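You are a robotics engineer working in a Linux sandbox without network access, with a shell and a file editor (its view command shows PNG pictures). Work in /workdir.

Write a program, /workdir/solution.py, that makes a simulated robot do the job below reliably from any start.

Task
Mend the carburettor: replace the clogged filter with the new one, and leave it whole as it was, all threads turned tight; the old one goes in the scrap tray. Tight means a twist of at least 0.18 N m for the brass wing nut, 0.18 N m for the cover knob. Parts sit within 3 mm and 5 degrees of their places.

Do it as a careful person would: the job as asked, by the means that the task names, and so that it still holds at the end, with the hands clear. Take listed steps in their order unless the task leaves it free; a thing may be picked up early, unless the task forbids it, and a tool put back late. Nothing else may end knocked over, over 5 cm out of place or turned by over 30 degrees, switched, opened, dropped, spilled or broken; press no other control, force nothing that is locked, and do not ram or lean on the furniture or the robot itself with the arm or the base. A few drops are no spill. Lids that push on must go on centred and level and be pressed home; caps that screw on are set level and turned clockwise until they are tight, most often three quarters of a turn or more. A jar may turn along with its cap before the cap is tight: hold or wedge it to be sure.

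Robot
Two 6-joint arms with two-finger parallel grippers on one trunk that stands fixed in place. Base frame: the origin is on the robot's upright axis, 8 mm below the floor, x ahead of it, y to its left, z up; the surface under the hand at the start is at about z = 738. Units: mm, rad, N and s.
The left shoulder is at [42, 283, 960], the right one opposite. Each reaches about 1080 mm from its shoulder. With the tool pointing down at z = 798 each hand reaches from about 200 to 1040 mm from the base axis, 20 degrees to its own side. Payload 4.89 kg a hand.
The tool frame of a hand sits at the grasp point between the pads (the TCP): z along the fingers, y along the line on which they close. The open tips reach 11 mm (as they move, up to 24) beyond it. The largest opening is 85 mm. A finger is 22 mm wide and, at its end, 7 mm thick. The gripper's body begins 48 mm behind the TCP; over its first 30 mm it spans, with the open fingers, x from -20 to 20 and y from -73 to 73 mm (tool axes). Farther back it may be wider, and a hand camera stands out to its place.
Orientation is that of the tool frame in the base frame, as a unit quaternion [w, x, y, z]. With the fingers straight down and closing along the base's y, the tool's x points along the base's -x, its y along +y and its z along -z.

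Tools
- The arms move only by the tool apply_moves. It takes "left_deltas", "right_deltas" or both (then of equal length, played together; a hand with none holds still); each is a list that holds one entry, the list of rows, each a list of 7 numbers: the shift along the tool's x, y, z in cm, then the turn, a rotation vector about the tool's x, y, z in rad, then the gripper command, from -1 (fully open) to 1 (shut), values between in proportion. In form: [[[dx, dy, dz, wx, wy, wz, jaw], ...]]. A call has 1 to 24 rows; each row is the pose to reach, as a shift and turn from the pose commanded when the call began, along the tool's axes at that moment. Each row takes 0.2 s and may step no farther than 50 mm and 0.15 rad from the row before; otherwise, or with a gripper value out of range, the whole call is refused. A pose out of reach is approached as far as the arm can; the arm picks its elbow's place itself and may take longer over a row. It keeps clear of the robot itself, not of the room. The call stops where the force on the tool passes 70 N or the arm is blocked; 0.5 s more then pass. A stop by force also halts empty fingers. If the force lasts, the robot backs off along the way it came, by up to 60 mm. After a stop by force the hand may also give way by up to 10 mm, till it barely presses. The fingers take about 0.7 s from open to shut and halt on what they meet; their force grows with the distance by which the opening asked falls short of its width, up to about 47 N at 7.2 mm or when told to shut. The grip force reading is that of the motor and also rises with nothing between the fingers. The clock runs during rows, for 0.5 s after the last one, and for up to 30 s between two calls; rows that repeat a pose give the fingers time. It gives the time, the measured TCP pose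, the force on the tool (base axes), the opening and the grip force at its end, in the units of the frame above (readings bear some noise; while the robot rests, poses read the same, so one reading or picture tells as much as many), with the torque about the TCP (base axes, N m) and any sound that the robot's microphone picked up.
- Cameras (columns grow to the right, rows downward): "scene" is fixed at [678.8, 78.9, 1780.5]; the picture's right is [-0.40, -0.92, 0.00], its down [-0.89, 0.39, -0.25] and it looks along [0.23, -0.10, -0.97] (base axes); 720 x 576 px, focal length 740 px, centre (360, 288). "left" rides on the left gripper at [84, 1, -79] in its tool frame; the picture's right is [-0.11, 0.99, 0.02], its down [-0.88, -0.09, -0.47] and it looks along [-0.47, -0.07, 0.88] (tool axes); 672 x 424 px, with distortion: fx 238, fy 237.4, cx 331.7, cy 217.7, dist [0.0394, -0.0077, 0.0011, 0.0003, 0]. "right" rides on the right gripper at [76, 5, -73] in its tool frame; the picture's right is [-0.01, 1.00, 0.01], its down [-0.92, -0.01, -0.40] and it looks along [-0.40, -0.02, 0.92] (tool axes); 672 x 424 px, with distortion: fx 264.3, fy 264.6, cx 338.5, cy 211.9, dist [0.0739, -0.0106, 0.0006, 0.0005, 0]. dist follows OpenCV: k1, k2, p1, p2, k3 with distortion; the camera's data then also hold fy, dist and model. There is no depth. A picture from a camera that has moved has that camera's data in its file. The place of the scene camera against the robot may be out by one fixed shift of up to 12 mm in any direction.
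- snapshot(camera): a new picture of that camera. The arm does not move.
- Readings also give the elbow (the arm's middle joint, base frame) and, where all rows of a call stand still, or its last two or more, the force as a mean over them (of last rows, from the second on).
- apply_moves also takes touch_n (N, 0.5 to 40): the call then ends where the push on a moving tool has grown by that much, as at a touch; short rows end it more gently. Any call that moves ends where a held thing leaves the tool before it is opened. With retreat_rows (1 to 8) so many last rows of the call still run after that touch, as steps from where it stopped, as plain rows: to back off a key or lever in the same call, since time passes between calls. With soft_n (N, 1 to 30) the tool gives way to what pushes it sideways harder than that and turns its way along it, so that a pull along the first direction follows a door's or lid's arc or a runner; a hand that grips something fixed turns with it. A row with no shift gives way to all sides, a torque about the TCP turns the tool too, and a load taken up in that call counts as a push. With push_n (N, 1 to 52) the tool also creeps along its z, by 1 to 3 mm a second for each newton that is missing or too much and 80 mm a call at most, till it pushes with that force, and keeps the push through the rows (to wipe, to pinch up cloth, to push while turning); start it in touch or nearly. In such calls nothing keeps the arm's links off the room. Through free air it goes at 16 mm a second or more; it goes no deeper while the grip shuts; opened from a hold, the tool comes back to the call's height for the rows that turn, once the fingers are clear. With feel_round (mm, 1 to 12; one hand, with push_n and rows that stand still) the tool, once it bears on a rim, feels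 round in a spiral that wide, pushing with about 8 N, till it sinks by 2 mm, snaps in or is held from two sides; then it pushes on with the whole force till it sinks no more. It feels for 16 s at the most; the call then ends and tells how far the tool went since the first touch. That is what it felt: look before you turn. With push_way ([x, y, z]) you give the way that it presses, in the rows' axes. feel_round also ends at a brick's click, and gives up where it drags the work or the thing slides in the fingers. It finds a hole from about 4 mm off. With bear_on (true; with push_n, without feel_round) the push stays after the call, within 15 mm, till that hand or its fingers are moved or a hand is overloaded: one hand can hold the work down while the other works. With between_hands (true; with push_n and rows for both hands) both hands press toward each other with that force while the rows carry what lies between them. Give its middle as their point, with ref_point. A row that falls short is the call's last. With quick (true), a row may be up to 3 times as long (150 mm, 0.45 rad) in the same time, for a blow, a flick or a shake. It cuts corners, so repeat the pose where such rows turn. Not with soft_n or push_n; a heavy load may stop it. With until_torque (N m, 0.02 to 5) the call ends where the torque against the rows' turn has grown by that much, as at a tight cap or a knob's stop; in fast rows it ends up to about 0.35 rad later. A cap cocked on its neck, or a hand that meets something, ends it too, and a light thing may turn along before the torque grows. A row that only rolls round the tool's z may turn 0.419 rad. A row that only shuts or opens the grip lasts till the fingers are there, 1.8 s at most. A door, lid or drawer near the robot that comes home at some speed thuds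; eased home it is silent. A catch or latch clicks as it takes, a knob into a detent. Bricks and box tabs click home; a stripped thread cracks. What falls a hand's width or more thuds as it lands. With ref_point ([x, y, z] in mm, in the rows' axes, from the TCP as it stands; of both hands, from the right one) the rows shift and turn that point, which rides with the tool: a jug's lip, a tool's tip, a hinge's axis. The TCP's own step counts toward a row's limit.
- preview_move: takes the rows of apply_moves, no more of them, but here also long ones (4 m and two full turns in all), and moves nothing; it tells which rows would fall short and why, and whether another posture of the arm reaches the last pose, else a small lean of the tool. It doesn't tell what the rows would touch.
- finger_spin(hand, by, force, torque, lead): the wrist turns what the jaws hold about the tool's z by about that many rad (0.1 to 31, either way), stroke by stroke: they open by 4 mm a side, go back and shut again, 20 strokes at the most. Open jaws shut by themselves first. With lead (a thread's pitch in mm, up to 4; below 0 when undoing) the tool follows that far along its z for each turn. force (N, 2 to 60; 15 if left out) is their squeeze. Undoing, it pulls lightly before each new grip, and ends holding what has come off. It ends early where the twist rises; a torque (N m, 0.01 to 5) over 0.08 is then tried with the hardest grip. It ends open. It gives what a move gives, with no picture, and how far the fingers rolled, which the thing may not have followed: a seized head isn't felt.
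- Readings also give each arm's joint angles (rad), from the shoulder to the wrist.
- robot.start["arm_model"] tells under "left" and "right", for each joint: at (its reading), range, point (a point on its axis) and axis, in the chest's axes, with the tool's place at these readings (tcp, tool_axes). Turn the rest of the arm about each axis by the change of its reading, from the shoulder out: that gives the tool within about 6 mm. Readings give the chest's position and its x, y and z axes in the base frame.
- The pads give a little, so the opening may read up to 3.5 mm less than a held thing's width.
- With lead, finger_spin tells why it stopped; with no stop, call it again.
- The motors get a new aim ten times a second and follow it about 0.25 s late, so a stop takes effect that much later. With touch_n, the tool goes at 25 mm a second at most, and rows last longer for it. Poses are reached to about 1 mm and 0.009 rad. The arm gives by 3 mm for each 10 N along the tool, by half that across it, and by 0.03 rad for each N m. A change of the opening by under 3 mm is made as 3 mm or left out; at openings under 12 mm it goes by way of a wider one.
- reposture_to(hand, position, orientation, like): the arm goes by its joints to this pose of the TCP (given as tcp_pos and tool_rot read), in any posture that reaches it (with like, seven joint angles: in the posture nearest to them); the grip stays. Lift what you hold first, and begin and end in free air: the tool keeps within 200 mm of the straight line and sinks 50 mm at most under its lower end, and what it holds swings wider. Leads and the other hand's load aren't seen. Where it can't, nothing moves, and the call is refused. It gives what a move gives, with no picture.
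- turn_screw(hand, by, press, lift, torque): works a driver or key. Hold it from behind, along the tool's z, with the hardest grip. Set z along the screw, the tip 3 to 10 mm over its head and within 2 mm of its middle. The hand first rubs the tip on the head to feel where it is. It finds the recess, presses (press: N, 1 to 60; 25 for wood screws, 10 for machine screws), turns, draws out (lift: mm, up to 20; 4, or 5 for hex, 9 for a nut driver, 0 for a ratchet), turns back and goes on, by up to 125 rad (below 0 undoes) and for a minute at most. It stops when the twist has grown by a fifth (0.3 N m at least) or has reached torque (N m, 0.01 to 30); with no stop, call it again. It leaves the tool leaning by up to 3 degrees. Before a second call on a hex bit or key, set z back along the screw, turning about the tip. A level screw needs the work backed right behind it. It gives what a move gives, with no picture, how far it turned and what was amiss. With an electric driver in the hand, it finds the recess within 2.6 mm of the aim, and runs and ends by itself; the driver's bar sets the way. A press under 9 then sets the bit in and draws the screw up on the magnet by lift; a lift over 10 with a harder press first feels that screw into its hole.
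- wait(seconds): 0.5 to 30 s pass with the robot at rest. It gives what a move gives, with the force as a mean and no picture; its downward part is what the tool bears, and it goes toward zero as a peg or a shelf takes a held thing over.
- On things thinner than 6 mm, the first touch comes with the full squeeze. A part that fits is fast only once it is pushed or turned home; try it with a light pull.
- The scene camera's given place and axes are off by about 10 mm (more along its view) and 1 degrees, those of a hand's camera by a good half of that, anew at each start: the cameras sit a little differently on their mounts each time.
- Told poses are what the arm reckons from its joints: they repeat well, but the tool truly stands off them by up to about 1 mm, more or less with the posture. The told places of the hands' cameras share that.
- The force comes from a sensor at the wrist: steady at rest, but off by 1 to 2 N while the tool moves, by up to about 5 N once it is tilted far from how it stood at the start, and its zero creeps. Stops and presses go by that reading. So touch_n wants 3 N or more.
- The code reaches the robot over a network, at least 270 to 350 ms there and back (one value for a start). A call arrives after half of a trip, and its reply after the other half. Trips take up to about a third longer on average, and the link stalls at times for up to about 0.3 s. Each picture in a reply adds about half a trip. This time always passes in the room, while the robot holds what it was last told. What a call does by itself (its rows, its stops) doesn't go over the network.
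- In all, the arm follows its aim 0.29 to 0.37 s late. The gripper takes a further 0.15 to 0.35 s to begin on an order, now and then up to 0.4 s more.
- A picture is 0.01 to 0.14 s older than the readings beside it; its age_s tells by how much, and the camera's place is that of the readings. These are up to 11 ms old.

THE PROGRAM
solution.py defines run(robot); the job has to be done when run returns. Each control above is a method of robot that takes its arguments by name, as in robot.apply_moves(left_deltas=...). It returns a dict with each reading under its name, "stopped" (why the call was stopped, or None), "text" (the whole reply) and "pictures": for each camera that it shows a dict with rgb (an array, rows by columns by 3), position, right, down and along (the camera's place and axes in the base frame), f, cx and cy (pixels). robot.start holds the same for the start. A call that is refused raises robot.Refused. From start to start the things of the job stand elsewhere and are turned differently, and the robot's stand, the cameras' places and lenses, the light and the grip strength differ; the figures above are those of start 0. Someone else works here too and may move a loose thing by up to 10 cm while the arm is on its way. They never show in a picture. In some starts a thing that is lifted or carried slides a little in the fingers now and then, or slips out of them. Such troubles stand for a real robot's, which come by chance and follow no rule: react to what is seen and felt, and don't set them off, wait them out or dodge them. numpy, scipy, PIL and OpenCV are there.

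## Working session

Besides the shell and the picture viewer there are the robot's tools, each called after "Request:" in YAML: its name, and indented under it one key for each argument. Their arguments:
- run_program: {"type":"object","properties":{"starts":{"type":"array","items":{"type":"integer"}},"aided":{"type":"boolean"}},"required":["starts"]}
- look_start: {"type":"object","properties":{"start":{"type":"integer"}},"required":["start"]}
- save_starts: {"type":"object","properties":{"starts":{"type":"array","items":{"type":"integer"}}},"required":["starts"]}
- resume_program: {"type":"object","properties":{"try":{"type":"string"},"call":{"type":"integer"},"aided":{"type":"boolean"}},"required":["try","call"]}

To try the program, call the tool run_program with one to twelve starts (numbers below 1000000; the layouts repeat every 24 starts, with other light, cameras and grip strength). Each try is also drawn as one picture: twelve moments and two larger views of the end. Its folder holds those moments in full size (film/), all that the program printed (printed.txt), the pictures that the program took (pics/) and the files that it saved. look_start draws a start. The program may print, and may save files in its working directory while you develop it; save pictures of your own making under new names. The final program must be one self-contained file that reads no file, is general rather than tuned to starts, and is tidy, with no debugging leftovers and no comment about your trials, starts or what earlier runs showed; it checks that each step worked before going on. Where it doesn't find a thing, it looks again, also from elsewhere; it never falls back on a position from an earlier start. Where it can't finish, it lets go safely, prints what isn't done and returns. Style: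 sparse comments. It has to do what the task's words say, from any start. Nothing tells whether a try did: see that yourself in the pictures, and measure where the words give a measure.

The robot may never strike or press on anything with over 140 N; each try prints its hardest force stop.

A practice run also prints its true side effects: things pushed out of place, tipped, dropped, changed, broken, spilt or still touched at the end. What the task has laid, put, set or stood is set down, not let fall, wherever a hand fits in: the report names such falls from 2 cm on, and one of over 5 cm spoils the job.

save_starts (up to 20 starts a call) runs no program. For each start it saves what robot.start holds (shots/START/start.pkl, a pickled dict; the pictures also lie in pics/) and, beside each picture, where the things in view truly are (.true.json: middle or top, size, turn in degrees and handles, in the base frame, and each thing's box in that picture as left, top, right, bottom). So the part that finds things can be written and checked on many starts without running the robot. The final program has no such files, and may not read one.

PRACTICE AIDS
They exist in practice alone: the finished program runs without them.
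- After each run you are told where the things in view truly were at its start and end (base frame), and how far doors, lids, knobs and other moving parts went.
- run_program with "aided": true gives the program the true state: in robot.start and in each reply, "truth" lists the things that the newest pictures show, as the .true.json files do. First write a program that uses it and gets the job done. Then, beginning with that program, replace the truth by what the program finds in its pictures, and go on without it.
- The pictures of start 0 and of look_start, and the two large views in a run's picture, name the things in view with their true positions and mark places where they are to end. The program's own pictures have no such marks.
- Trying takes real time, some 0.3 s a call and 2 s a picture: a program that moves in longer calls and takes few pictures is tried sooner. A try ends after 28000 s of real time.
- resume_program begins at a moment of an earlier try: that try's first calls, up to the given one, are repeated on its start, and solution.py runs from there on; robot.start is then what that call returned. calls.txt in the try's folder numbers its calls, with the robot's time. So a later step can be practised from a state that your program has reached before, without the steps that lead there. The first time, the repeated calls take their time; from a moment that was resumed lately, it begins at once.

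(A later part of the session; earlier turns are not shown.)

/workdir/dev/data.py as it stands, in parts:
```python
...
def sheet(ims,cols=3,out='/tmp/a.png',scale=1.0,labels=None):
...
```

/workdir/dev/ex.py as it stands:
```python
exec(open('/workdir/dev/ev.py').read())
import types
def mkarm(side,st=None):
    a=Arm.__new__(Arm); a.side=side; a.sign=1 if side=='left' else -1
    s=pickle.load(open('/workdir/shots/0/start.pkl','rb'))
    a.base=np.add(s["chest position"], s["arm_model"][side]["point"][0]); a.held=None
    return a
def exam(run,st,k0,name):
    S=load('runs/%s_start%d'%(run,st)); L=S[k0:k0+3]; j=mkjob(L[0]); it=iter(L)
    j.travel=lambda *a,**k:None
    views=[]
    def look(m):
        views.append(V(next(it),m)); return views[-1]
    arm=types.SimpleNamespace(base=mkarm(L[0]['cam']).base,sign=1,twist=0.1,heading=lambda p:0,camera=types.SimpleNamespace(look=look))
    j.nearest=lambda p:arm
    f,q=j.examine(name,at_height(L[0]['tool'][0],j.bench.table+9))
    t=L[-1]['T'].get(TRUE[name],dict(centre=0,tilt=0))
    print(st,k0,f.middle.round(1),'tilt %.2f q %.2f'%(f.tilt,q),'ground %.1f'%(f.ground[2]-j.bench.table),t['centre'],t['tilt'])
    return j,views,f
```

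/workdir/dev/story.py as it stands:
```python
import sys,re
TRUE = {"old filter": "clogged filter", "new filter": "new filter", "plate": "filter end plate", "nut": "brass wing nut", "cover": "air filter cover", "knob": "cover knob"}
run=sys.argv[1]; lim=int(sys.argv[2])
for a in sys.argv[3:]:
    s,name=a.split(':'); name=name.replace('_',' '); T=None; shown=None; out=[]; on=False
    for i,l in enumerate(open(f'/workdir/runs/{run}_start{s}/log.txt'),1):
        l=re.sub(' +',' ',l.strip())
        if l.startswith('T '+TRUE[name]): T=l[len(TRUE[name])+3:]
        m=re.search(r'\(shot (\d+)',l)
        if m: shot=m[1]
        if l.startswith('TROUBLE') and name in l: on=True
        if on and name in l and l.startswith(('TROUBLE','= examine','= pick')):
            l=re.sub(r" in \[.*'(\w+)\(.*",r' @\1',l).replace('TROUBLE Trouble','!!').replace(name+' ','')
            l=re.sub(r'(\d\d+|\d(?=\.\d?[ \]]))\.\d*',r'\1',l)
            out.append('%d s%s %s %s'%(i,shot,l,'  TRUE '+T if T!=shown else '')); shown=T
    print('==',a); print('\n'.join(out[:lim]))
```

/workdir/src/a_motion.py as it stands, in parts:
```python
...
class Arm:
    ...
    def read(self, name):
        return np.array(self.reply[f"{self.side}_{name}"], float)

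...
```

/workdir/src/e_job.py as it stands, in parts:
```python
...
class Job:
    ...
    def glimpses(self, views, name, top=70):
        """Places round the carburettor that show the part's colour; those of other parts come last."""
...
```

Request:
run_program:
  starts: [96,97,98,99,100,102,115,103,106,110,112,113]
  aided: true

```text
start 96: the program ran to its end; ended at 1039 s after 512 calls; force stops 0; side effects: ac old was dropped, not set down; picture: runs/029_start96/film.png
truly, at the start (base frame, mm): mower carburettor middle [858.0, 23.0, 811.0], turned -107.0 degrees; new filter middle [864.0, 320.0, 773.0], turned -8.0 degrees; air filter cover middle [858.0, 23.0, 832.0], turned -107.0 degrees; cover knob middle [858.0, 23.0, 883.0], turned -107.0 degrees; scrap tray top [1010.0, -253.0, 742.0], turned -66.0 degrees
truly, at the end (base frame, mm): mower carburettor middle [858.0, 23.0, 811.0], turned -107.0 degrees; new filter middle [864.0, 320.0, 773.0], turned -8.0 degrees; filter end plate middle [748.0, -132.0, 742.0], turned -118.0 degrees; air filter cover middle [684.0, -18.0, 780.0], turned -114.0 degrees; brass wing nut middle [737.0, -233.0, 745.0], turned 19.0 degrees; cover knob middle [696.0, 90.0, 747.0], turned -99.0 degrees; clogged filter middle [941.0, -17.0, 770.0], turned -162.0 degrees; scrap tray top [1010.0, -253.0, 742.0], turned -66.0 degrees
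Trouble: the nut slipped out of the fingers
Trouble: the old filter slipped out of the fingers
Trouble: the fingers did not close on the old filter
Trouble: the old filter is not where it was
Trouble: the fingers did not close on the old filter
Trouble: the fingers did not close on the old filter
Trouble: the fingers did not close on the old filter
Trouble: the fingers did not close on the old filter
Trouble: the fingers did not close on the old filter
Trouble: the fingers did not close on the old filter
Not done: scrap old filter
Not done: put back new filter
Not done: put back plate
Not done: put back nut
Not done: put back cover
Not done: put back knob

start 97: the program ran to its end; ended at 1628 s after 831 calls; force stops 0; side effects: ac old was dropped, not set down; picture: runs/029_start97/film.png
truly, at the start (base frame, mm): mower carburettor middle [837.0, 161.0, 804.0], turned -61.0 degrees; new filter middle [755.0, 332.0, 761.0], turned -115.0 degrees; air filter cover middle [837.0, 161.0, 822.0], turned -61.0 degrees; cover knob middle [837.0, 161.0, 869.0], turned -61.0 degrees; scrap tray top [922.0, -103.0, 741.0], turned -71.0 degrees
truly, at the end (base frame, mm): mower carburettor middle [837.0, 161.0, 804.0], turned -61.0 degrees; new filter middle [838.0, 161.0, 808.0], turned -131.0 degrees; filter end plate middle [837.0, 161.0, 835.0], turned -61.0 degrees; air filter cover middle [634.0, -294.0, 777.0], turned -90.0 degrees; brass wing nut middle [837.0, 161.0, 847.0], turned -24.0 degrees; cover knob middle [676.0, 84.0, 752.0], turned -3.0 degrees; clogged filter middle [918.0, -96.0, 765.0], turned 66.0 degrees; scrap tray top [919.0, -94.0, 741.0], turned -71.0 degrees
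Trouble: the knob slipped out of the fingers
Trouble: the knob is not where it was
Trouble: the old filter slipped out of the fingers
Trouble: the scrap tray has moved
Trouble: the new filter slipped out of the fingers
Trouble: the cover slipped out of the fingers
Trouble: the cover is not to be found
Trouble: the cover is not to be found
Trouble: the cover is not to be found
Trouble: the cover is not to be found
Trouble: the cover is not to be found
Trouble: the cover is not to be found
Trouble: the cover is not to be found
Trouble: the cover is not to be found
Not done: put back cover
Not done: put back knob

start 98: the program ran to its end; ended at 2503 s after 1073 calls; force stops 0; side effects: none; picture: runs/029_start98/film.png
truly, at the start (base frame, mm): mower carburettor middle [864.0, 39.0, 795.0], turned -62.0 degrees; new filter middle [767.0, 289.0, 751.0], turned 83.0 degrees; air filter cover middle [864.0, 39.0, 814.0], turned -62.0 degrees; cover knob middle [864.0, 39.0, 862.0], turned -62.0 degrees; scrap tray top [914.0, -271.0, 731.0], turned -91.0 degrees; scrap tray middle [914.0, -271.0, 742.0], turned -91.0 degrees
truly, at the end (base frame, mm): mower carburettor middle [867.0, 39.0, 795.0], turned -65.0 degrees; air filter cover middle [867.0, 39.0, 814.0], turned -65.0 degrees; cover knob middle [867.0, 39.0, 862.0], turned 87.0 degrees; clogged filter middle [915.0, -266.0, 755.0], turned -87.0 degrees; scrap tray top [914.0, -271.0, 731.0], turned -91.0 degrees
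Trouble: the nut slipped out of the fingers
Trouble: the left hand was stopped in row 1 (left hand): the held thing left the tool; the commanded pose is now the measured one
Trouble: the old filter slipped out of the fingers
Trouble: the plate slipped out of the fingers
Trouble: no hand can bring the nut to its place
Trouble: no hand can bring the nut to its place
Trouble: the knob slipped out of the fingers
Trouble: the knob is not where it was
Trouble: the knob is not where it was
The filter is changed, both threads are tight, and the old filter is in the scrap tray.

start 99: the program ran to its end; ended at 675 s after 314 calls; force stops 0; side effects: none; picture: runs/029_start99/film.png
truly, at the start (base frame, mm): mower carburettor middle [781.0, -36.0, 808.0], turned -171.0 degrees; new filter middle [815.0, 154.0, 761.0], turned -98.0 degrees; air filter cover middle [781.0, -36.0, 828.0], turned -171.0 degrees; cover knob middle [781.0, -36.0, 880.0], turned 98.0 degrees; scrap tray top [967.0, -299.0, 739.0], turned -103.0 degrees
truly, at the end (base frame, mm): mower carburettor middle [781.0, -36.0, 808.0], turned -171.0 degrees; new filter middle [815.0, 154.0, 761.0], turned -98.0 degrees; air filter cover middle [781.0, -36.0, 828.0], turned -171.0 degrees; cover knob middle [715.0, 61.0, 744.0], turned 11.0 degrees; scrap tray top [967.0, -299.0, 739.0], turned -103.0 degrees
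Trouble: the knob slipped out of the fingers
Trouble: the knob is not where it was
Trouble: the knob has moved
Trouble: the knob has moved
Trouble: the knob has moved
Trouble: the knob has moved
Trouble: the knob is not where it was
Trouble: the knob has moved
Trouble: the knob has moved
Not done: take off knob
Not done: take off cover
Not done: take off nut
Not done: take off plate
Not done: scrap old filter
Not done: put back new filter
Not done: put back plate
Not done: put back nut
Not done: put back cover
Not done: put back knob

start 100: the program ran to its end; ended at 1058 s after 533 calls; force stops 0; side effects: none; picture: runs/029_start100/film.png
truly, at the start (base frame, mm): mower carburettor middle [827.0, 28.0, 802.0], turned -108.0 degrees; new filter middle [885.0, 352.0, 769.0], turned 107.0 degrees; air filter cover middle [827.0, 28.0, 821.0], turned -108.0 degrees; cover knob middle [827.0, 28.0, 867.0], turned -108.0 degrees; scrap tray top [904.0, -209.0, 740.0], turned -103.0 degrees; scrap tray middle [904.0, -209.0, 751.0], turned -103.0 degrees; air cleaner board middle [917.0, 363.0, 741.0], turned -49.0 degrees
truly, at the end (base frame, mm): mower carburettor middle [827.0, 28.0, 802.0], turned -109.0 degrees; air filter cover middle [828.0, 27.0, 821.0], turned -109.0 degrees; cover knob middle [827.0, 28.0, 867.0], turned -87.0 degrees; clogged filter middle [908.0, -202.0, 764.0], turned -124.0 degrees; scrap tray top [904.0, -209.0, 740.0], turned -103.0 degrees
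Trouble: the nut slipped out of the fingers
Trouble: the plate is not where it was
Trouble: the plate slipped out of the fingers
The filter is changed, both threads are tight, and the old filter is in the scrap tray.

start 102: the program ran to its end; ended at 1392 s after 676 calls; force stops 0; side effects: ac cover on the floor; picture: runs/029_start102/film.png
truly, at the start (base frame, mm): mower carburettor middle [829.0, 99.0, 789.0], turned -37.0 degrees; new filter middle [969.0, 361.0, 755.0], turned 139.0 degrees; air filter cover middle [829.0, 99.0, 807.0], turned -37.0 degrees; cover knob middle [829.0, 99.0, 853.0], turned -37.0 degrees; scrap tray top [965.0, -89.0, 727.0], turned -57.0 degrees
truly, at the end (base frame, mm): mower carburettor middle [830.0, 99.0, 789.0], turned -37.0 degrees; new filter middle [830.0, 99.0, 793.0], turned 102.0 degrees; filter end plate middle [830.0, 99.0, 820.0], turned -33.0 degrees; brass wing nut middle [830.0, 99.0, 831.0], turned -147.0 degrees; cover knob middle [725.0, -48.0, 731.0], turned -153.0 degrees; clogged filter middle [966.0, -89.0, 750.0], turned -51.0 degrees; scrap tray top [965.0, -89.0, 727.0], turned -57.0 degrees
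Trouble: the nut slipped out of the fingers
Trouble: no hand gets at the nut
Trouble: the nut is not where it was
Trouble: the plate slipped out of the fingers
Trouble: the new filter slipped out of the fingers
Trouble: the cover slipped out of the fingers
Trouble: the cover is not to be found
Trouble: the cover is not to be found
Trouble: the cover is not to be found
Trouble: the cover is not to be found
Trouble: the cover is not to be found
Trouble: the cover is not to be found
Trouble: the cover is not to be found
Trouble: the cover is not to be found
Not done: put back cover
Not done: put back knob

start 115: the program ran to its end; ended at 1446 s after 626 calls; force stops 0; side effects: none; picture: runs/029_start115/film.png
truly, at the start (base frame, mm): mower carburettor middle [815.0, -95.0, 790.0], turned -72.0 degrees; new filter middle [873.0, 117.0, 755.0], turned 168.0 degrees; air filter cover middle [815.0, -95.0, 810.0], turned -72.0 degrees; cover knob middle [815.0, -95.0, 858.0], turned -72.0 degrees; scrap tray top [859.0, -389.0, 725.0], turned -110.0 degrees; scrap tray middle [859.0, -389.0, 735.0], turned -110.0 degrees
truly, at the end (base frame, mm): mower carburettor middle [815.0, -95.0, 790.0], turned -72.0 degrees; air filter cover middle [815.0, -95.0, 810.0], turned -72.0 degrees; cover knob middle [815.0, -95.0, 858.0], turned 96.0 degrees; clogged filter middle [862.0, -390.0, 749.0], turned -73.0 degrees; scrap tray top [859.0, -389.0, 725.0], turned -110.0 degrees
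Trouble: the knob slipped out of the fingers
Trouble: the nut slipped out of the fingers
Trouble: the plate slipped out of the fingers
Trouble: the nut slipped out of the fingers
Trouble: the left hand fell short
The filter is changed, both threads are tight, and the old filter is in the scrap tray.

start 103: the program ran to its end; ended at 557 s after 305 calls; force stops 0; side effects: ac cover on the floor; picture: runs/029_start103/film.png
truly, at the start (base frame, mm): mower carburettor middle [832.0, 184.0, 798.0], turned -64.0 degrees; new filter middle [746.0, 349.0, 752.0], turned 46.0 degrees; air filter cover middle [832.0, 184.0, 818.0], turned -64.0 degrees; cover knob middle [832.0, 184.0, 869.0], turned -162.0 degrees; scrap tray top [887.0, -90.0, 730.0], turned -72.0 degrees
truly, at the end (base frame, mm): mower carburettor middle [832.0, 184.0, 798.0], turned -64.0 degrees; new filter middle [746.0, 349.0, 752.0], turned 46.0 degrees; filter end plate middle [832.0, 184.0, 832.0], turned -64.0 degrees; air filter cover middle [259.0, 441.0, 39.0], turned -135.0 degrees; brass wing nut middle [832.0, 184.0, 844.0], turned -64.0 degrees; cover knob middle [672.0, 114.0, 735.0], turned -114.0 degrees; clogged filter middle [832.0, 184.0, 803.0], turned -64.0 degrees; scrap tray top [887.0, -90.0, 730.0], turned -72.0 degrees
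Trouble: the cover slipped out of the fingers
Trouble: the cover is not to be found
Trouble: the cover is not to be found
Trouble: the cover is not to be found
Trouble: the cover is not to be found
Trouble: the cover is not to be found
Trouble: the cover is not to be found
Trouble: the cover is not to be found
Trouble: the cover is not to be found
Not done: take off cover
Not done: take off nut
Not done: take off plate
Not done: scrap old filter
Not done: put back new filter
Not done: put back plate
Not done: put back nut
Not done: put back cover
Not done: put back knob

start 106: the program ran to its end; ended at 775 s after 381 calls; force stops 0; side effects: none; picture: runs/029_start106/film.png
truly, at the start (base frame, mm): mower carburettor middle [918.0, 169.0, 805.0], turned -118.0 degrees; new filter middle [799.0, 419.0, 770.0], turned -84.0 degrees; air filter cover middle [918.0, 169.0, 824.0], turned -118.0 degrees; cover knob middle [918.0, 169.0, 873.0], turned 86.0 degrees; scrap tray top [974.0, -120.0, 741.0], turned -76.0 degrees; air cleaner board middle [890.0, 434.0, 741.0], turned -90.0 degrees
truly, at the end (base frame, mm): mower carburettor middle [918.0, 169.0, 805.0], turned -118.0 degrees; new filter middle [799.0, 419.0, 770.0], turned -84.0 degrees; filter end plate middle [918.0, 169.0, 837.0], turned -118.0 degrees; air filter cover middle [706.0, 177.0, 777.0], turned -84.0 degrees; brass wing nut middle [918.0, 169.0, 849.0], turned -118.0 degrees; cover knob middle [809.0, 17.0, 745.0], turned 128.0 degrees; clogged filter middle [918.0, 169.0, 809.0], turned -118.0 degrees; scrap tray top [974.0, -120.0, 741.0], turned -76.0 degrees
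Trouble: the cover slipped out of the fingers
Trouble: the cover is not to be found
Trouble: the cover is not to be found
Trouble: the cover is not to be found
Trouble: the cover is not to be found
Trouble: the cover is not to be found
Trouble: the cover is not to be found
Trouble: the cover is not to be found
Trouble: the cover is not to be found
Not done: take off cover
Not done: take off nut
Not done: take off plate
Not done: scrap old filter
Not done: put back new filter
Not done: put back plate
Not done: put back nut
Not done: put back cover
Not done: put back knob

start 110: the program ran to its end; ended at 935 s after 474 calls; force stops 0; side effects: none; picture: runs/029_start110/film.png
truly, at the start (base frame, mm): mower carburettor middle [864.0, 186.0, 797.0], turned -65.0 degrees; new filter middle [908.0, 422.0, 760.0], turned -126.0 degrees; air filter cover middle [864.0, 186.0, 817.0], turned -65.0 degrees; cover knob middle [864.0, 186.0, 867.0], turned -65.0 degrees; scrap tray top [1001.0, -55.0, 729.0], turned -89.0 degrees
truly, at the end (base frame, mm): mower carburettor middle [865.0, 186.0, 797.0], turned -65.0 degrees; new filter middle [900.0, 336.0, 757.0], turned -136.0 degrees; filter end plate middle [750.0, -138.0, 729.0], turned -88.0 degrees; air filter cover middle [783.0, -15.0, 766.0], turned -79.0 degrees; brass wing nut middle [691.0, 179.0, 733.0], turned 80.0 degrees; cover knob middle [727.0, 78.0, 734.0], turned -68.0 degrees; clogged filter middle [985.0, -80.0, 755.0], turned -82.0 degrees; scrap tray top [1001.0, -55.0, 729.0], turned -89.0 degrees
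Trouble: the new filter slipped out of the fingers
Trouble: the fingers did not close on the new filter
Trouble: the fingers did not close on the new filter
Trouble: the fingers did not close on the new filter
Trouble: the fingers did not close on the new filter
Trouble: the fingers did not close on the new filter
Trouble: the fingers did not close on the new filter
Trouble: the fingers did not close on the new filter
Trouble: the fingers did not close on the new filter
Not done: put back new filter
Not done: put back plate
Not done: put back nut
Not done: put back cover
Not done: put back knob

start 112: the program ran to its end; ended at 1237 s after 587 calls; force stops 0; side effects: none; picture: runs/029_start112/film.png
truly, at the start (base frame, mm): mower carburettor middle [828.0, 96.0, 794.0], turned -79.0 degrees; new filter middle [954.0, 346.0, 758.0], turned 131.0 degrees; air filter cover middle [828.0, 96.0, 813.0], turned -79.0 degrees; cover knob middle [828.0, 96.0, 863.0], turned -84.0 degrees; scrap tray top [977.0, -141.0, 728.0], turned -74.0 degrees
truly, at the end (base frame, mm): mower carburettor middle [828.0, 96.0, 794.0], turned -79.0 degrees; air filter cover middle [828.0, 96.0, 813.0], turned -80.0 degrees; cover knob middle [828.0, 96.0, 862.0], turned -152.0 degrees; clogged filter middle [981.0, -145.0, 753.0], turned -90.0 degrees; scrap tray top [977.0, -141.0, 728.0], turned -74.0 degrees
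Trouble: the old filter slipped out of the fingers
Trouble: the nut slipped out of the fingers
The filter is changed, both threads are tight, and the old filter is in the scrap tray.

start 113: the program ran to its end; ended at 1651 s after 827 calls; force stops 0; side effects: none; picture: runs/029_start113/film.png
truly, at the start (base frame, mm): mower carburettor middle [909.0, 231.0, 791.0], turned -53.0 degrees; new filter middle [790.0, 398.0, 749.0], turned -140.0 degrees; air filter cover middle [909.0, 231.0, 809.0], turned -53.0 degrees; cover knob middle [909.0, 231.0, 855.0], turned -53.0 degrees; scrap tray top [1016.0, -29.0, 729.0], turned -110.0 degrees
truly, at the end (base frame, mm): mower carburettor middle [913.0, 232.0, 791.0], turned -57.0 degrees; air filter cover middle [914.0, 232.0, 809.0], turned -49.0 degrees; cover knob middle [913.0, 232.0, 855.0], turned 162.0 degrees; clogged filter middle [985.0, -53.0, 752.0], turned -69.0 degrees; scrap tray top [1016.0, -29.0, 729.0], turned -110.0 degrees
Trouble: the new filter slipped out of the fingers
Trouble: the plate slipped out of the fingers
Trouble: the plate slipped out of the fingers
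Trouble: the knob slipped out of the fingers
Trouble: the knob is not where it was
Trouble: the knob is not to be found
The filter is changed, both threads are tight, and the old filter is in the scrap tray.
```

```bash
cd /workdir; tail -n +4 /tmp/o1.txt | cut -c1-100; python dev/story.py 029 5 96:old_filter 110:new_filter 97:cover 106:cover 99:knob 113:knob; python dev/story.py 029 40 98:nut | grep -v "= pick" | grep "TRUE\|!!" | cut -c1-150; for s in 96 110; do grep -B2 "not close" runs/029_start$s/log.txt | sed -E 's/ +/ /g; s/ in \[.*//' | cut -c1-170 | head -2; done; grep -B2 "fell short" runs/029_start115/log.txt | sed -E 's/ +/ /g' | cut -c1-330; grep "DROP cover" runs/02[89]*/log.txt
```

```text
102 45 [757.6 150.3 729. ] tilt 1.73 q 0.66 ground -0.3 [761.0, 150.0, 729.0] 96
104 51 [ 721.4 -156.4  744.1] tilt 0.01 q 0.81 ground 1.1 [722.0, -157.0, 748.0] 0
107 42 [780.5 232.9 735.5] tilt 1.64 q 0.69 ground 0.4 [784.0, 232.0, 734.0] 96
107 90 [663.9 241.2 733. ] tilt 0.01 q 0.77 ground 0.7 [664.0, 242.0, 736.0] 0
115 61 [ 747.4 -126.7  732.5] tilt 3.13 q 0.84 ground 1.2 [748.0, -127.0, 729.0] 180
96 45 [ 745.  -221.2  744.9] tilt 1.68 q 0.60 ground 0.0 [746.0, -225.0, 745.0] 96
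98 42 [700.1 -91.8 738.4] tilt 3.13 q 0.77 ground 1.1 [700.0, -92.0, 734.0] 180
98 88 [ 748.1 -251.   735.3] tilt 2.21 q 0.74 ground 0.4 [751.0, -250.0, 733.0] 127
98 96 [ 733.  -257.7  731.4] tilt 0.01 q 0.73 ground 0.1 [733.0, -257.0, 734.0] 0
99 44 [669.9 200.6 739.6] tilt 0.01 q 0.81 ground 0.9 [670.0, 201.0, 743.0] 0
73 94 [711.4 173.2 745.3] tilt 2.20 q 0.81 ground 0.2 [709.0, 174.0, 743.0] 127
76 45 [780.4 -52.  741.6] tilt 0.03 q 0.85 ground 0.9 [781.0, -51.0, 744.0] 0
77 105 [723.3  54.9 738.1] tilt 3.13 q 0.75 ground 1.5 [724.0, 55.0, 734.0] 180
83 47 [789.7 262.5 735.9] tilt 2.23 q 0.74 ground 0.2 [792.0, 263.0, 734.0] 127
83 83 [661.3 234.3 732.2] tilt 0.00 q 0.81 ground 0.1 [661.0, 234.0, 736.0] 0
83 90 [743.8 190.9 732.4] tilt 0.01 q 0.79 ground 0.3 [744.0, 191.0, 736.0] 0
83 97 [672.8 237.  732.2] tilt 0.01 q 0.79 ground 0.1 [673.0, 237.0, 736.0] 0
91 49 [ 738.9 -179.4  724.2] tilt 0.01 q 0.80 ground 0.3 [739.0, -179.0, 729.0] 0
95 89 [759.3  59.9 727.9] tilt 1.73 q 0.70 ground -0.6 [762.0, 59.0, 727.0] 96
== 96:old_filter
563 s53 !! the slipped out of the fingers @scrap   TRUE [940, -18, 770] yaw -159 tilt 14 [735, 806]
602 s56 = examine([907 -41 944]) (<[940 -17 742] tilt 0.11 yaw 0.00> 0.48) 
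639 s59 = examine([942 -18 768]) (<[943 -15 742] tilt 0.09 yaw 0.00> 0.45) 
672 s63 !! the fingers did not close on the @pick   TRUE [939, -18, 771] yaw -160 tilt 12 [737, 805]
714 s66 = examine([940 -17 769 ]) (<[942 -15 742] tilt 0.10 yaw 0.00> 0.45)   TRUE [940, -18, 770] yaw -160 tilt 14 [735, 806]
== 110:new_filter
522 s59 !! the slipped out of the fingers @put_on   TRUE [901, 339, 758] yaw -137 tilt 17 [722, 794]
568 s62 = examine([895 346 922]) (<[900 346 733] tilt 0.31 yaw -1.57> 0.83) 
589 s64 !! the fingers did not close on the @pick   TRUE [901, 338, 758] yaw -137 tilt 17 [722, 794]
630 s67 = examine([901 339 758]) (<[900 346 733] tilt 0.30 yaw -1.83> 0.80) 
651 s69 !! the fingers did not close on the @pick   TRUE [901, 338, 758] yaw -137 tilt 16 [722, 794]
== 97:cover
1585 s133 !! the slipped out of the fingers @put_on   TRUE [671, -198, 785] yaw -2 tilt 129 [727, 844]
1623 s136 = examine([813 111 937]) (<[825 158 783] tilt 0.01 yaw -0.00> 0.00)   TRUE [634, -294, 777] yaw -90 tilt 128 [717, 837]
1636 s139 !! the is not to be found @search 
1672 s142 = examine([813 111 937]) (<[825 157 783] tilt 0.01 yaw -0.00> 0.00) 
1684 s145 !! the is not to be found @search 
== 106:cover
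215 s31 !! the slipped out of the fingers @park   TRUE [719, 186, 777] yaw -103 tilt 128 [712, 843]
264 s34 = examine([833 169 941]) (<[688 163 743] tilt 0.19 yaw 0.79> 0.23)   TRUE [706, 177, 777] yaw -84 tilt 128 [718, 836]
323 s40 = examine([732 159 767]) (<[710 204 773] tilt 1.62 yaw 1.29> 0.23) 
324 s40 !! the is not to be found @search 
370 s43 = examine([833 169 941]) (<[674 145 788] tilt 1.64 yaw -2.62> 0.36) 
== 99:knob
184 s30 !! the slipped out of the fingers @park   TRUE [714, 61, 745] yaw 11 tilt 179 [735, 755]
265 s33 = examine([686 114 903]) (<[714 60 754] tilt 3.12 yaw 0.20> 0.97)   TRUE [715, 61, 744] yaw 11 tilt 180 [735, 754]
325 s36 = examine([715 60 744]) (<[714 60 753] tilt 3.09 yaw 0.19> 0.99) 
344 s38 !! the is not where it was @locate 
408 s41 = examine([714 61 744]) (<[714 60 753] tilt 3.11 yaw 0.19> 0.99) 
== 113:knob
1139 s109 !! the slipped out of the fingers @put_on   TRUE [754, 112, 734] yaw -54 tilt 1 [725, 742]
1220 s112 = examine([753 111 862]) (<[726 67 743] tilt 3.13 yaw 0.30> 0.99) 
1285 s115 = examine([726 67 734]) (<[726 67 742] tilt 3.14 yaw 0.30> 0.99) 
1311 s117 = pick(knob) left   TRUE [727, 67, 734] yaw 17 tilt 180 [725, 742]
1397 s120 = examine([752 111 739]) (<[812 225 742] tilt 0.77 yaw 0.59> 0.57)   TRUE [756, 115, 740] yaw 1 tilt 90 [720, 760]
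312 s38 !! the slipped out of the fingers @park   TRUE [762, 14, 733] yaw -151 tilt 96 [721, 746]
463 s43 !! the left hand was stopped in row 1 (left hand): the held thing left the tool; the commanded pose is now the measured one @pick   TRUE [763,
551 s46 = examine([760 16 734]) (<[759 12 737] tilt 2.21 yaw 0.63> 0.74)   TRUE [763, 8, 733] yaw -144 tilt 127 [722, 743]
700 s51 = examine([693 23 734 ]) (<[694 25 737] tilt 2.22 yaw 2.49> 0.66)   TRUE [698, 31, 733] yaw -34 tilt 127 [722, 743]
1260 s92 = examine([692 21 735]) (<[697 26 737] tilt 2.21 yaw 2.58> 0.69)   TRUE [700, 32, 733] yaw -31 tilt 127 [722, 743]
1432 s97 = examine([693 21 735]) (<[696 26 737] tilt 2.20 yaw 2.56> 0.70)   TRUE [700, 32, 733] yaw -32 tilt 127 [722, 743]
1604 s102 = examine([693 21 735]) (<[696 26 737] tilt 2.17 yaw 2.49> 0.67)   TRUE [700, 32, 733] yaw -35 tilt 127 [722, 743]
1773 s107 = examine([693 21 735]) (<[697 26 737] tilt 2.21 yaw 2.55> 0.69)   TRUE [701, 32, 733] yaw -32 tilt 127 [722, 743]
1774 s107 !! no hand can bring the to its place @fetch 
2060 s115 = examine([693 21 735]) (<[697 27 737] tilt 2.20 yaw 2.51> 0.70)   TRUE [701, 32, 733] yaw -35 tilt 127 [722, 743]
2230 s120 = examine([693 20 735]) (<[696 25 737] tilt 2.20 yaw 2.51> 0.69)   TRUE [701, 31, 733] yaw -35 tilt 127 [722, 743]
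2399 s125 = examine([692 20 735]) (<[696 25 737] tilt 2.21 yaw 2.53> 0.72)   TRUE [700, 31, 733] yaw -33 tilt 127 [722, 743]
2571 s130 = examine([693 20 735]) (<[696 25 737] tilt 2.21 yaw 2.53> 0.70)   TRUE [700, 31, 733] yaw -35 tilt 127 [722, 743]
2572 s130 !! no hand can bring the to its place @fetch 
2856 s138 = examine([693 21 735]) (<[697 26 737 ] tilt 2.21 yaw 2.53> 0.70)   TRUE [701, 32, 733] yaw -35 tilt 127 [722, 743]
3026 s143 = examine([693 20 735]) (<[697 26 737] tilt 2.21 yaw 2.51> 0.68)   TRUE [701, 31, 733] yaw -36 tilt 127 [722, 743]
3172 s148 = examine([693 20 735]) (<[688 13 727] tilt 0.01 yaw 2.53> 0.81)   TRUE [688, 13, 734] yaw -35 tilt 0 [727, 742]
 #294 t630 r n1 [ 0. 0. 0. 0. 0. 0. -0.28] p [942.0, -28.6, 792.6] q6 1.541 F [-4.56, -2.07, 1.22] M [0.43, -0.11, -0.59] g 63.9 49.8 
 T clogged filter [939, -18, 771] yaw -160 tilt 12 [737, 805]
 #302 t608 l n1 [ 0. 0. 0. 0. 0. 0. -0.25] p [898.8, 336.2, 782.3] q6 2.684 F [-1.1, 0.88, 3.0] M [-0.04, 0.01, 0.04] g 62.4 58.3 
 T new filter [901, 338, 758] yaw -137 tilt 17 [722, 794]
 #527 t1216 l n10 [-0. 0. 0. 0. 1.1 -0. 0.39] p [634.8, -178.1, 900.2] q6 -1.557 F [-2.5, 0.5, 2.2] M [-0.21, -0.08, -0.2] g 31.7 17.8 ['left hand out of reach, approached as far as the arm can: row 9 (row 9: the arm would meet the other arm; short by 0.0 mm and 0.14 rad)']
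 T cover knob [644, -169, 890] yaw -173 tilt 76 [870, 909]
TROUBLE Trouble the left hand fell short in ['put_back(knob)', 'put_on(knob)', 'fetch(knob [815.32 -95.19 859.66])', 'park(left)']
runs/028_start111/log.txt:DROP cover 0.2605559477148327 0.35
runs/029_start102/log.txt:DROP cover 0.2700463285848401 -0.04003397918368201
runs/029_start103/log.txt:DROP cover 0.8201424729600348 -0.18364110252448207
runs/029_start106/log.txt:DROP cover 0.3714981030870004 0.16296780735366923
runs/029_start97/log.txt:DROP cover 0.692896050396423 0.45287963034823975
```

```bash
cd /workdir && f(){ echo "== $1"; sed -n "$2" runs/029_start$1/log.txt | grep -v "^= match\|^= locate\|snap\|^>" | sed -E 's/ +/ /g; s/ in \[.*//' | cut -c1-190; }; f 98 '1444,1466p'; python dev/sum.py 029 | cut -c1-260; python dev/story.py 029 14 113:knob | tail -9; cat > /tmp/k.py <<'E'
exec(open('/workdir/dev/ex.py').read())
j,views,f=exam('029',113,118,'knob'); ims=[v.rgb.astype('u1')[::2,::2].copy() for v in views]; print(j.glimpses(views,'knob',150))
sheet(ims,3)
E
python /tmp/k.py
```

```text
== 98
= approach(left nut None) <nut [696.5 27.1 737.5] tilt 2.23 yaw 2.56>
 #465 t1025 l n1 [0. 0. 0. 0. 0. 0. 0.36] p [701.6, 35.3, 751.2] q6 -1.78 F [-0.53, 0.63, 0.16] M [-0.08, -0.08, 0.03] g 32.9 57.1 
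 T brass wing nut [700, 33, 733] yaw -32 tilt 127 [722, 743]
= pick(nut) left
= parking((left right)) [693. 21. 726.6]
 #466 t1027 l n4 [ 0. 0. -152.16 0. 0. 0. 0.36] p [701.5, 35.3, 902.6] q6 -1.778 F [-0.6, 1.3, -1.0] M [-0.15, -0.08, 0.02] g 32.9 57.0 
 T brass wing nut [699, 33, 885] yaw -32 tilt 127 [874, 895]
 #467 t1030 l n10 [-27.98 0.09 0. -0.01 1.1 0.01 0.36] p [686.4, 10.8, 902.9] q6 -1.332 F [-2.6, 0.9, -1.5] M [0.19, -0.26, -0.39] g 32.9 57.3 
 T brass wing nut [694, 23, 892] yaw -33 tilt 64 [881, 902]
 #468 t1032 l n4 [-110.91 0. 56.45 0. 0. 0. 0.36] p [686.3, 11.0, 778.1] q6 -1.333 F [-2.3, 1.6, -1.8] M [0.17, -0.26, -0.41] g 32.9 57.7 
 T brass wing nut [694, 24, 767] yaw -33 tilt 64 [756, 777]
 #469 t1035 l n12 [-35.47 0. 18.05 0. 0. 0. 0.36] {'touch_n': 3.5} p [686.9, 11.1, 748.1] q6 -1.333 F [-2.4, 0.9, -0.3] M [0.13, -0.26, -0.39] g 32.9 57.5 ["stopped in row 12 (left hand): th
 T brass wing nut [695, 24, 737] yaw -33 tilt 64 [727, 747]
= lower(left 726.60) -0.19
 #470 t1036 l n1 [ 0. 0. 0. 0. 0. 0. -0.19] p [686.9, 11.1, 748.1] q6 -1.333 F [-2.72, 1.03, -0.73] M [0.15, -0.26, -0.38] g 50.4 0.3 
 T brass wing nut [700, 32, 733] yaw -35 tilt 127 [722, 743]
 #471 t1038 l n1 [ 35.65 0. -18.14 0. 0. 0. -0.19] p [686.1, 11.1, 788.0] q6 -1.335 F [-2.9, 1.6, -0.8] M [0.09, -0.25, -0.47] g 50.4 0.0 
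029_start96 tw [] holds 2 low 3 tr 10
029_start97 fil(1,0,t0,z0) pla(0,0,t0,z0) nut(0,0,t0,z0) cov(-203,-455,t128,z-67) kno(-161,-77,t90,z-127) carb(0,0,y0) covyaw -29 tw [(12, 0.44, 0.47)] holds 3 low 11 tr 14
029_start98 fil(0,0,t0,z0) pla(0,0,t0,z-1) nut(0,0,t0,z0) cov(0,0,t0,z0) kno(0,0,t0,z0) carb(3,0,y-2) covyaw 0 tw [(13, 0.54, 0.6), (9, 0.49, 0.53)] holds 4 low 24 tr 9
029_start99 tw [] holds 1 low 0 tr 9
029_start100 fil(0,0,t0,z0) pla(0,0,t0,z0) nut(0,0,t0,z0) cov(1,-1,t0,z0) kno(0,0,t0,z0) carb(0,0,y0) covyaw -1 tw [(13, 0.47, 0.51), (9, 0.44, 0.45)] holds 4 low 13 tr 3
029_start102 fil(0,0,t180,z0) pla(0,0,t0,z0) nut(0,0,t0,z1) cov(-901,497,t128,z-801) kno(-105,-147,t0,z-121) carb(1,0,y0) covyaw -143 tw [(10, 0.46, 0.48)] holds 3 low 7 tr 14
029_start103 tw [] holds 1 low 1 tr 9
029_start106 tw [] holds 1 low 1 tr 9
029_start110 tw [] holds 2 low 5 tr 9
029_start112 fil(0,-1,t0,z0) pla(-1,0,t0,z0) nut(0,0,t0,z0) cov(0,0,t0,z0) kno(0,0,t0,z0) carb(0,0,y0) covyaw -1 tw [(13, 0.4, 0.47), (7, 0.38, 0.44)] holds 4 low 11 tr 2
029_start113 fil(0,1,t0,z0) pla(0,0,t0,z0) nut(0,0,t0,z1) cov(1,0,t0,z0) kno(0,0,t0,z1) carb(4,1,y-4) covyaw 8 tw [(8, 0.43, 0.44), (9, 0.44, 0.44)] holds 4 low 13 tr 6
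029_start115 fil(0,0,t0,z0) pla(0,0,t0,z-1) nut(0,0,t0,z0) cov(0,0,t0,z0) kno(0,0,t0,z-1) carb(0,0,y0) covyaw 0 tw [(11, 0.41, 0.49), (8, 0.4, 0.48)] holds 4 low 8 tr 5
1472 s123 = examine([817 228 748]) (<[756 107 740] tilt 1.54 yaw 3.12> 0.71) 
1480 s124 !! the is not where it was @locate 
1547 s127 = examine([756 115 740]) (<[812 225 743] tilt 0.78 yaw 0.69> 0.56) 
1622 s130 = examine([816 228 749]) (<[829 241 737] tilt 1.38 yaw 0.02> 0.36) 
1699 s136 = examine([759 114 745]) (<[756 106 741] tilt 1.53 yaw 2.72> 0.49) 
1776 s139 = examine([1020 462 781]) (<[1160 385 743] tilt 0.84 yaw -2.98> 0.39) 
1853 s142 = examine([1068 489 745]) (<[1076 496 728] tilt 0.81 yaw -0.32> 0.20) 
1918 s145 = examine([1104 576 733]) (<[1103 578 732] tilt 0.95 yaw 1.12> 0.32) 
1919 s145 !! the is not to be found @search 
113 118 [817.4 228.9 748.3] tilt 0.77 q 0.57 ground 11.4 [756.0, 115.0, 740.0] 90
[array([912. , 156. , 733.5]), array([756. , 117. , 745.5]), array([807. , 219. , 781.5]), array([645. ,  33. , 817.5]), array([762. , 219. , 853.5]), array([780. , 237. , 841.5]), array([912. , 303. , 733.5]), array([936. , 366. , 793.5]), array([909. , 342. , 805.5]), array([966. , 396. , 781.5]), array([873. , 312. , 817.5]), array([996. , 420. , 769.5]), array([798. , 258. , 829.5]), array([1026. ,  450. ,  757.5]), array([1056. ,  477. ,  745.5]), array([1086. ,  504. ,  733.5]), array([1023. ,  -75. ,  757.5]), array([843. , 285. , 829.5]), array([564. ,  39. , 781.5]), array([498. ,  42. , 745.5]), array([870. , 390. , 745.5]), array([876. , 195. , 745.5]), array([801. ,  72. , 865.5]), array([ 594. , -198. ,  745.5]), array([993. , -60. , 769.5]), array([966. , -42. , 781.5])]
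```

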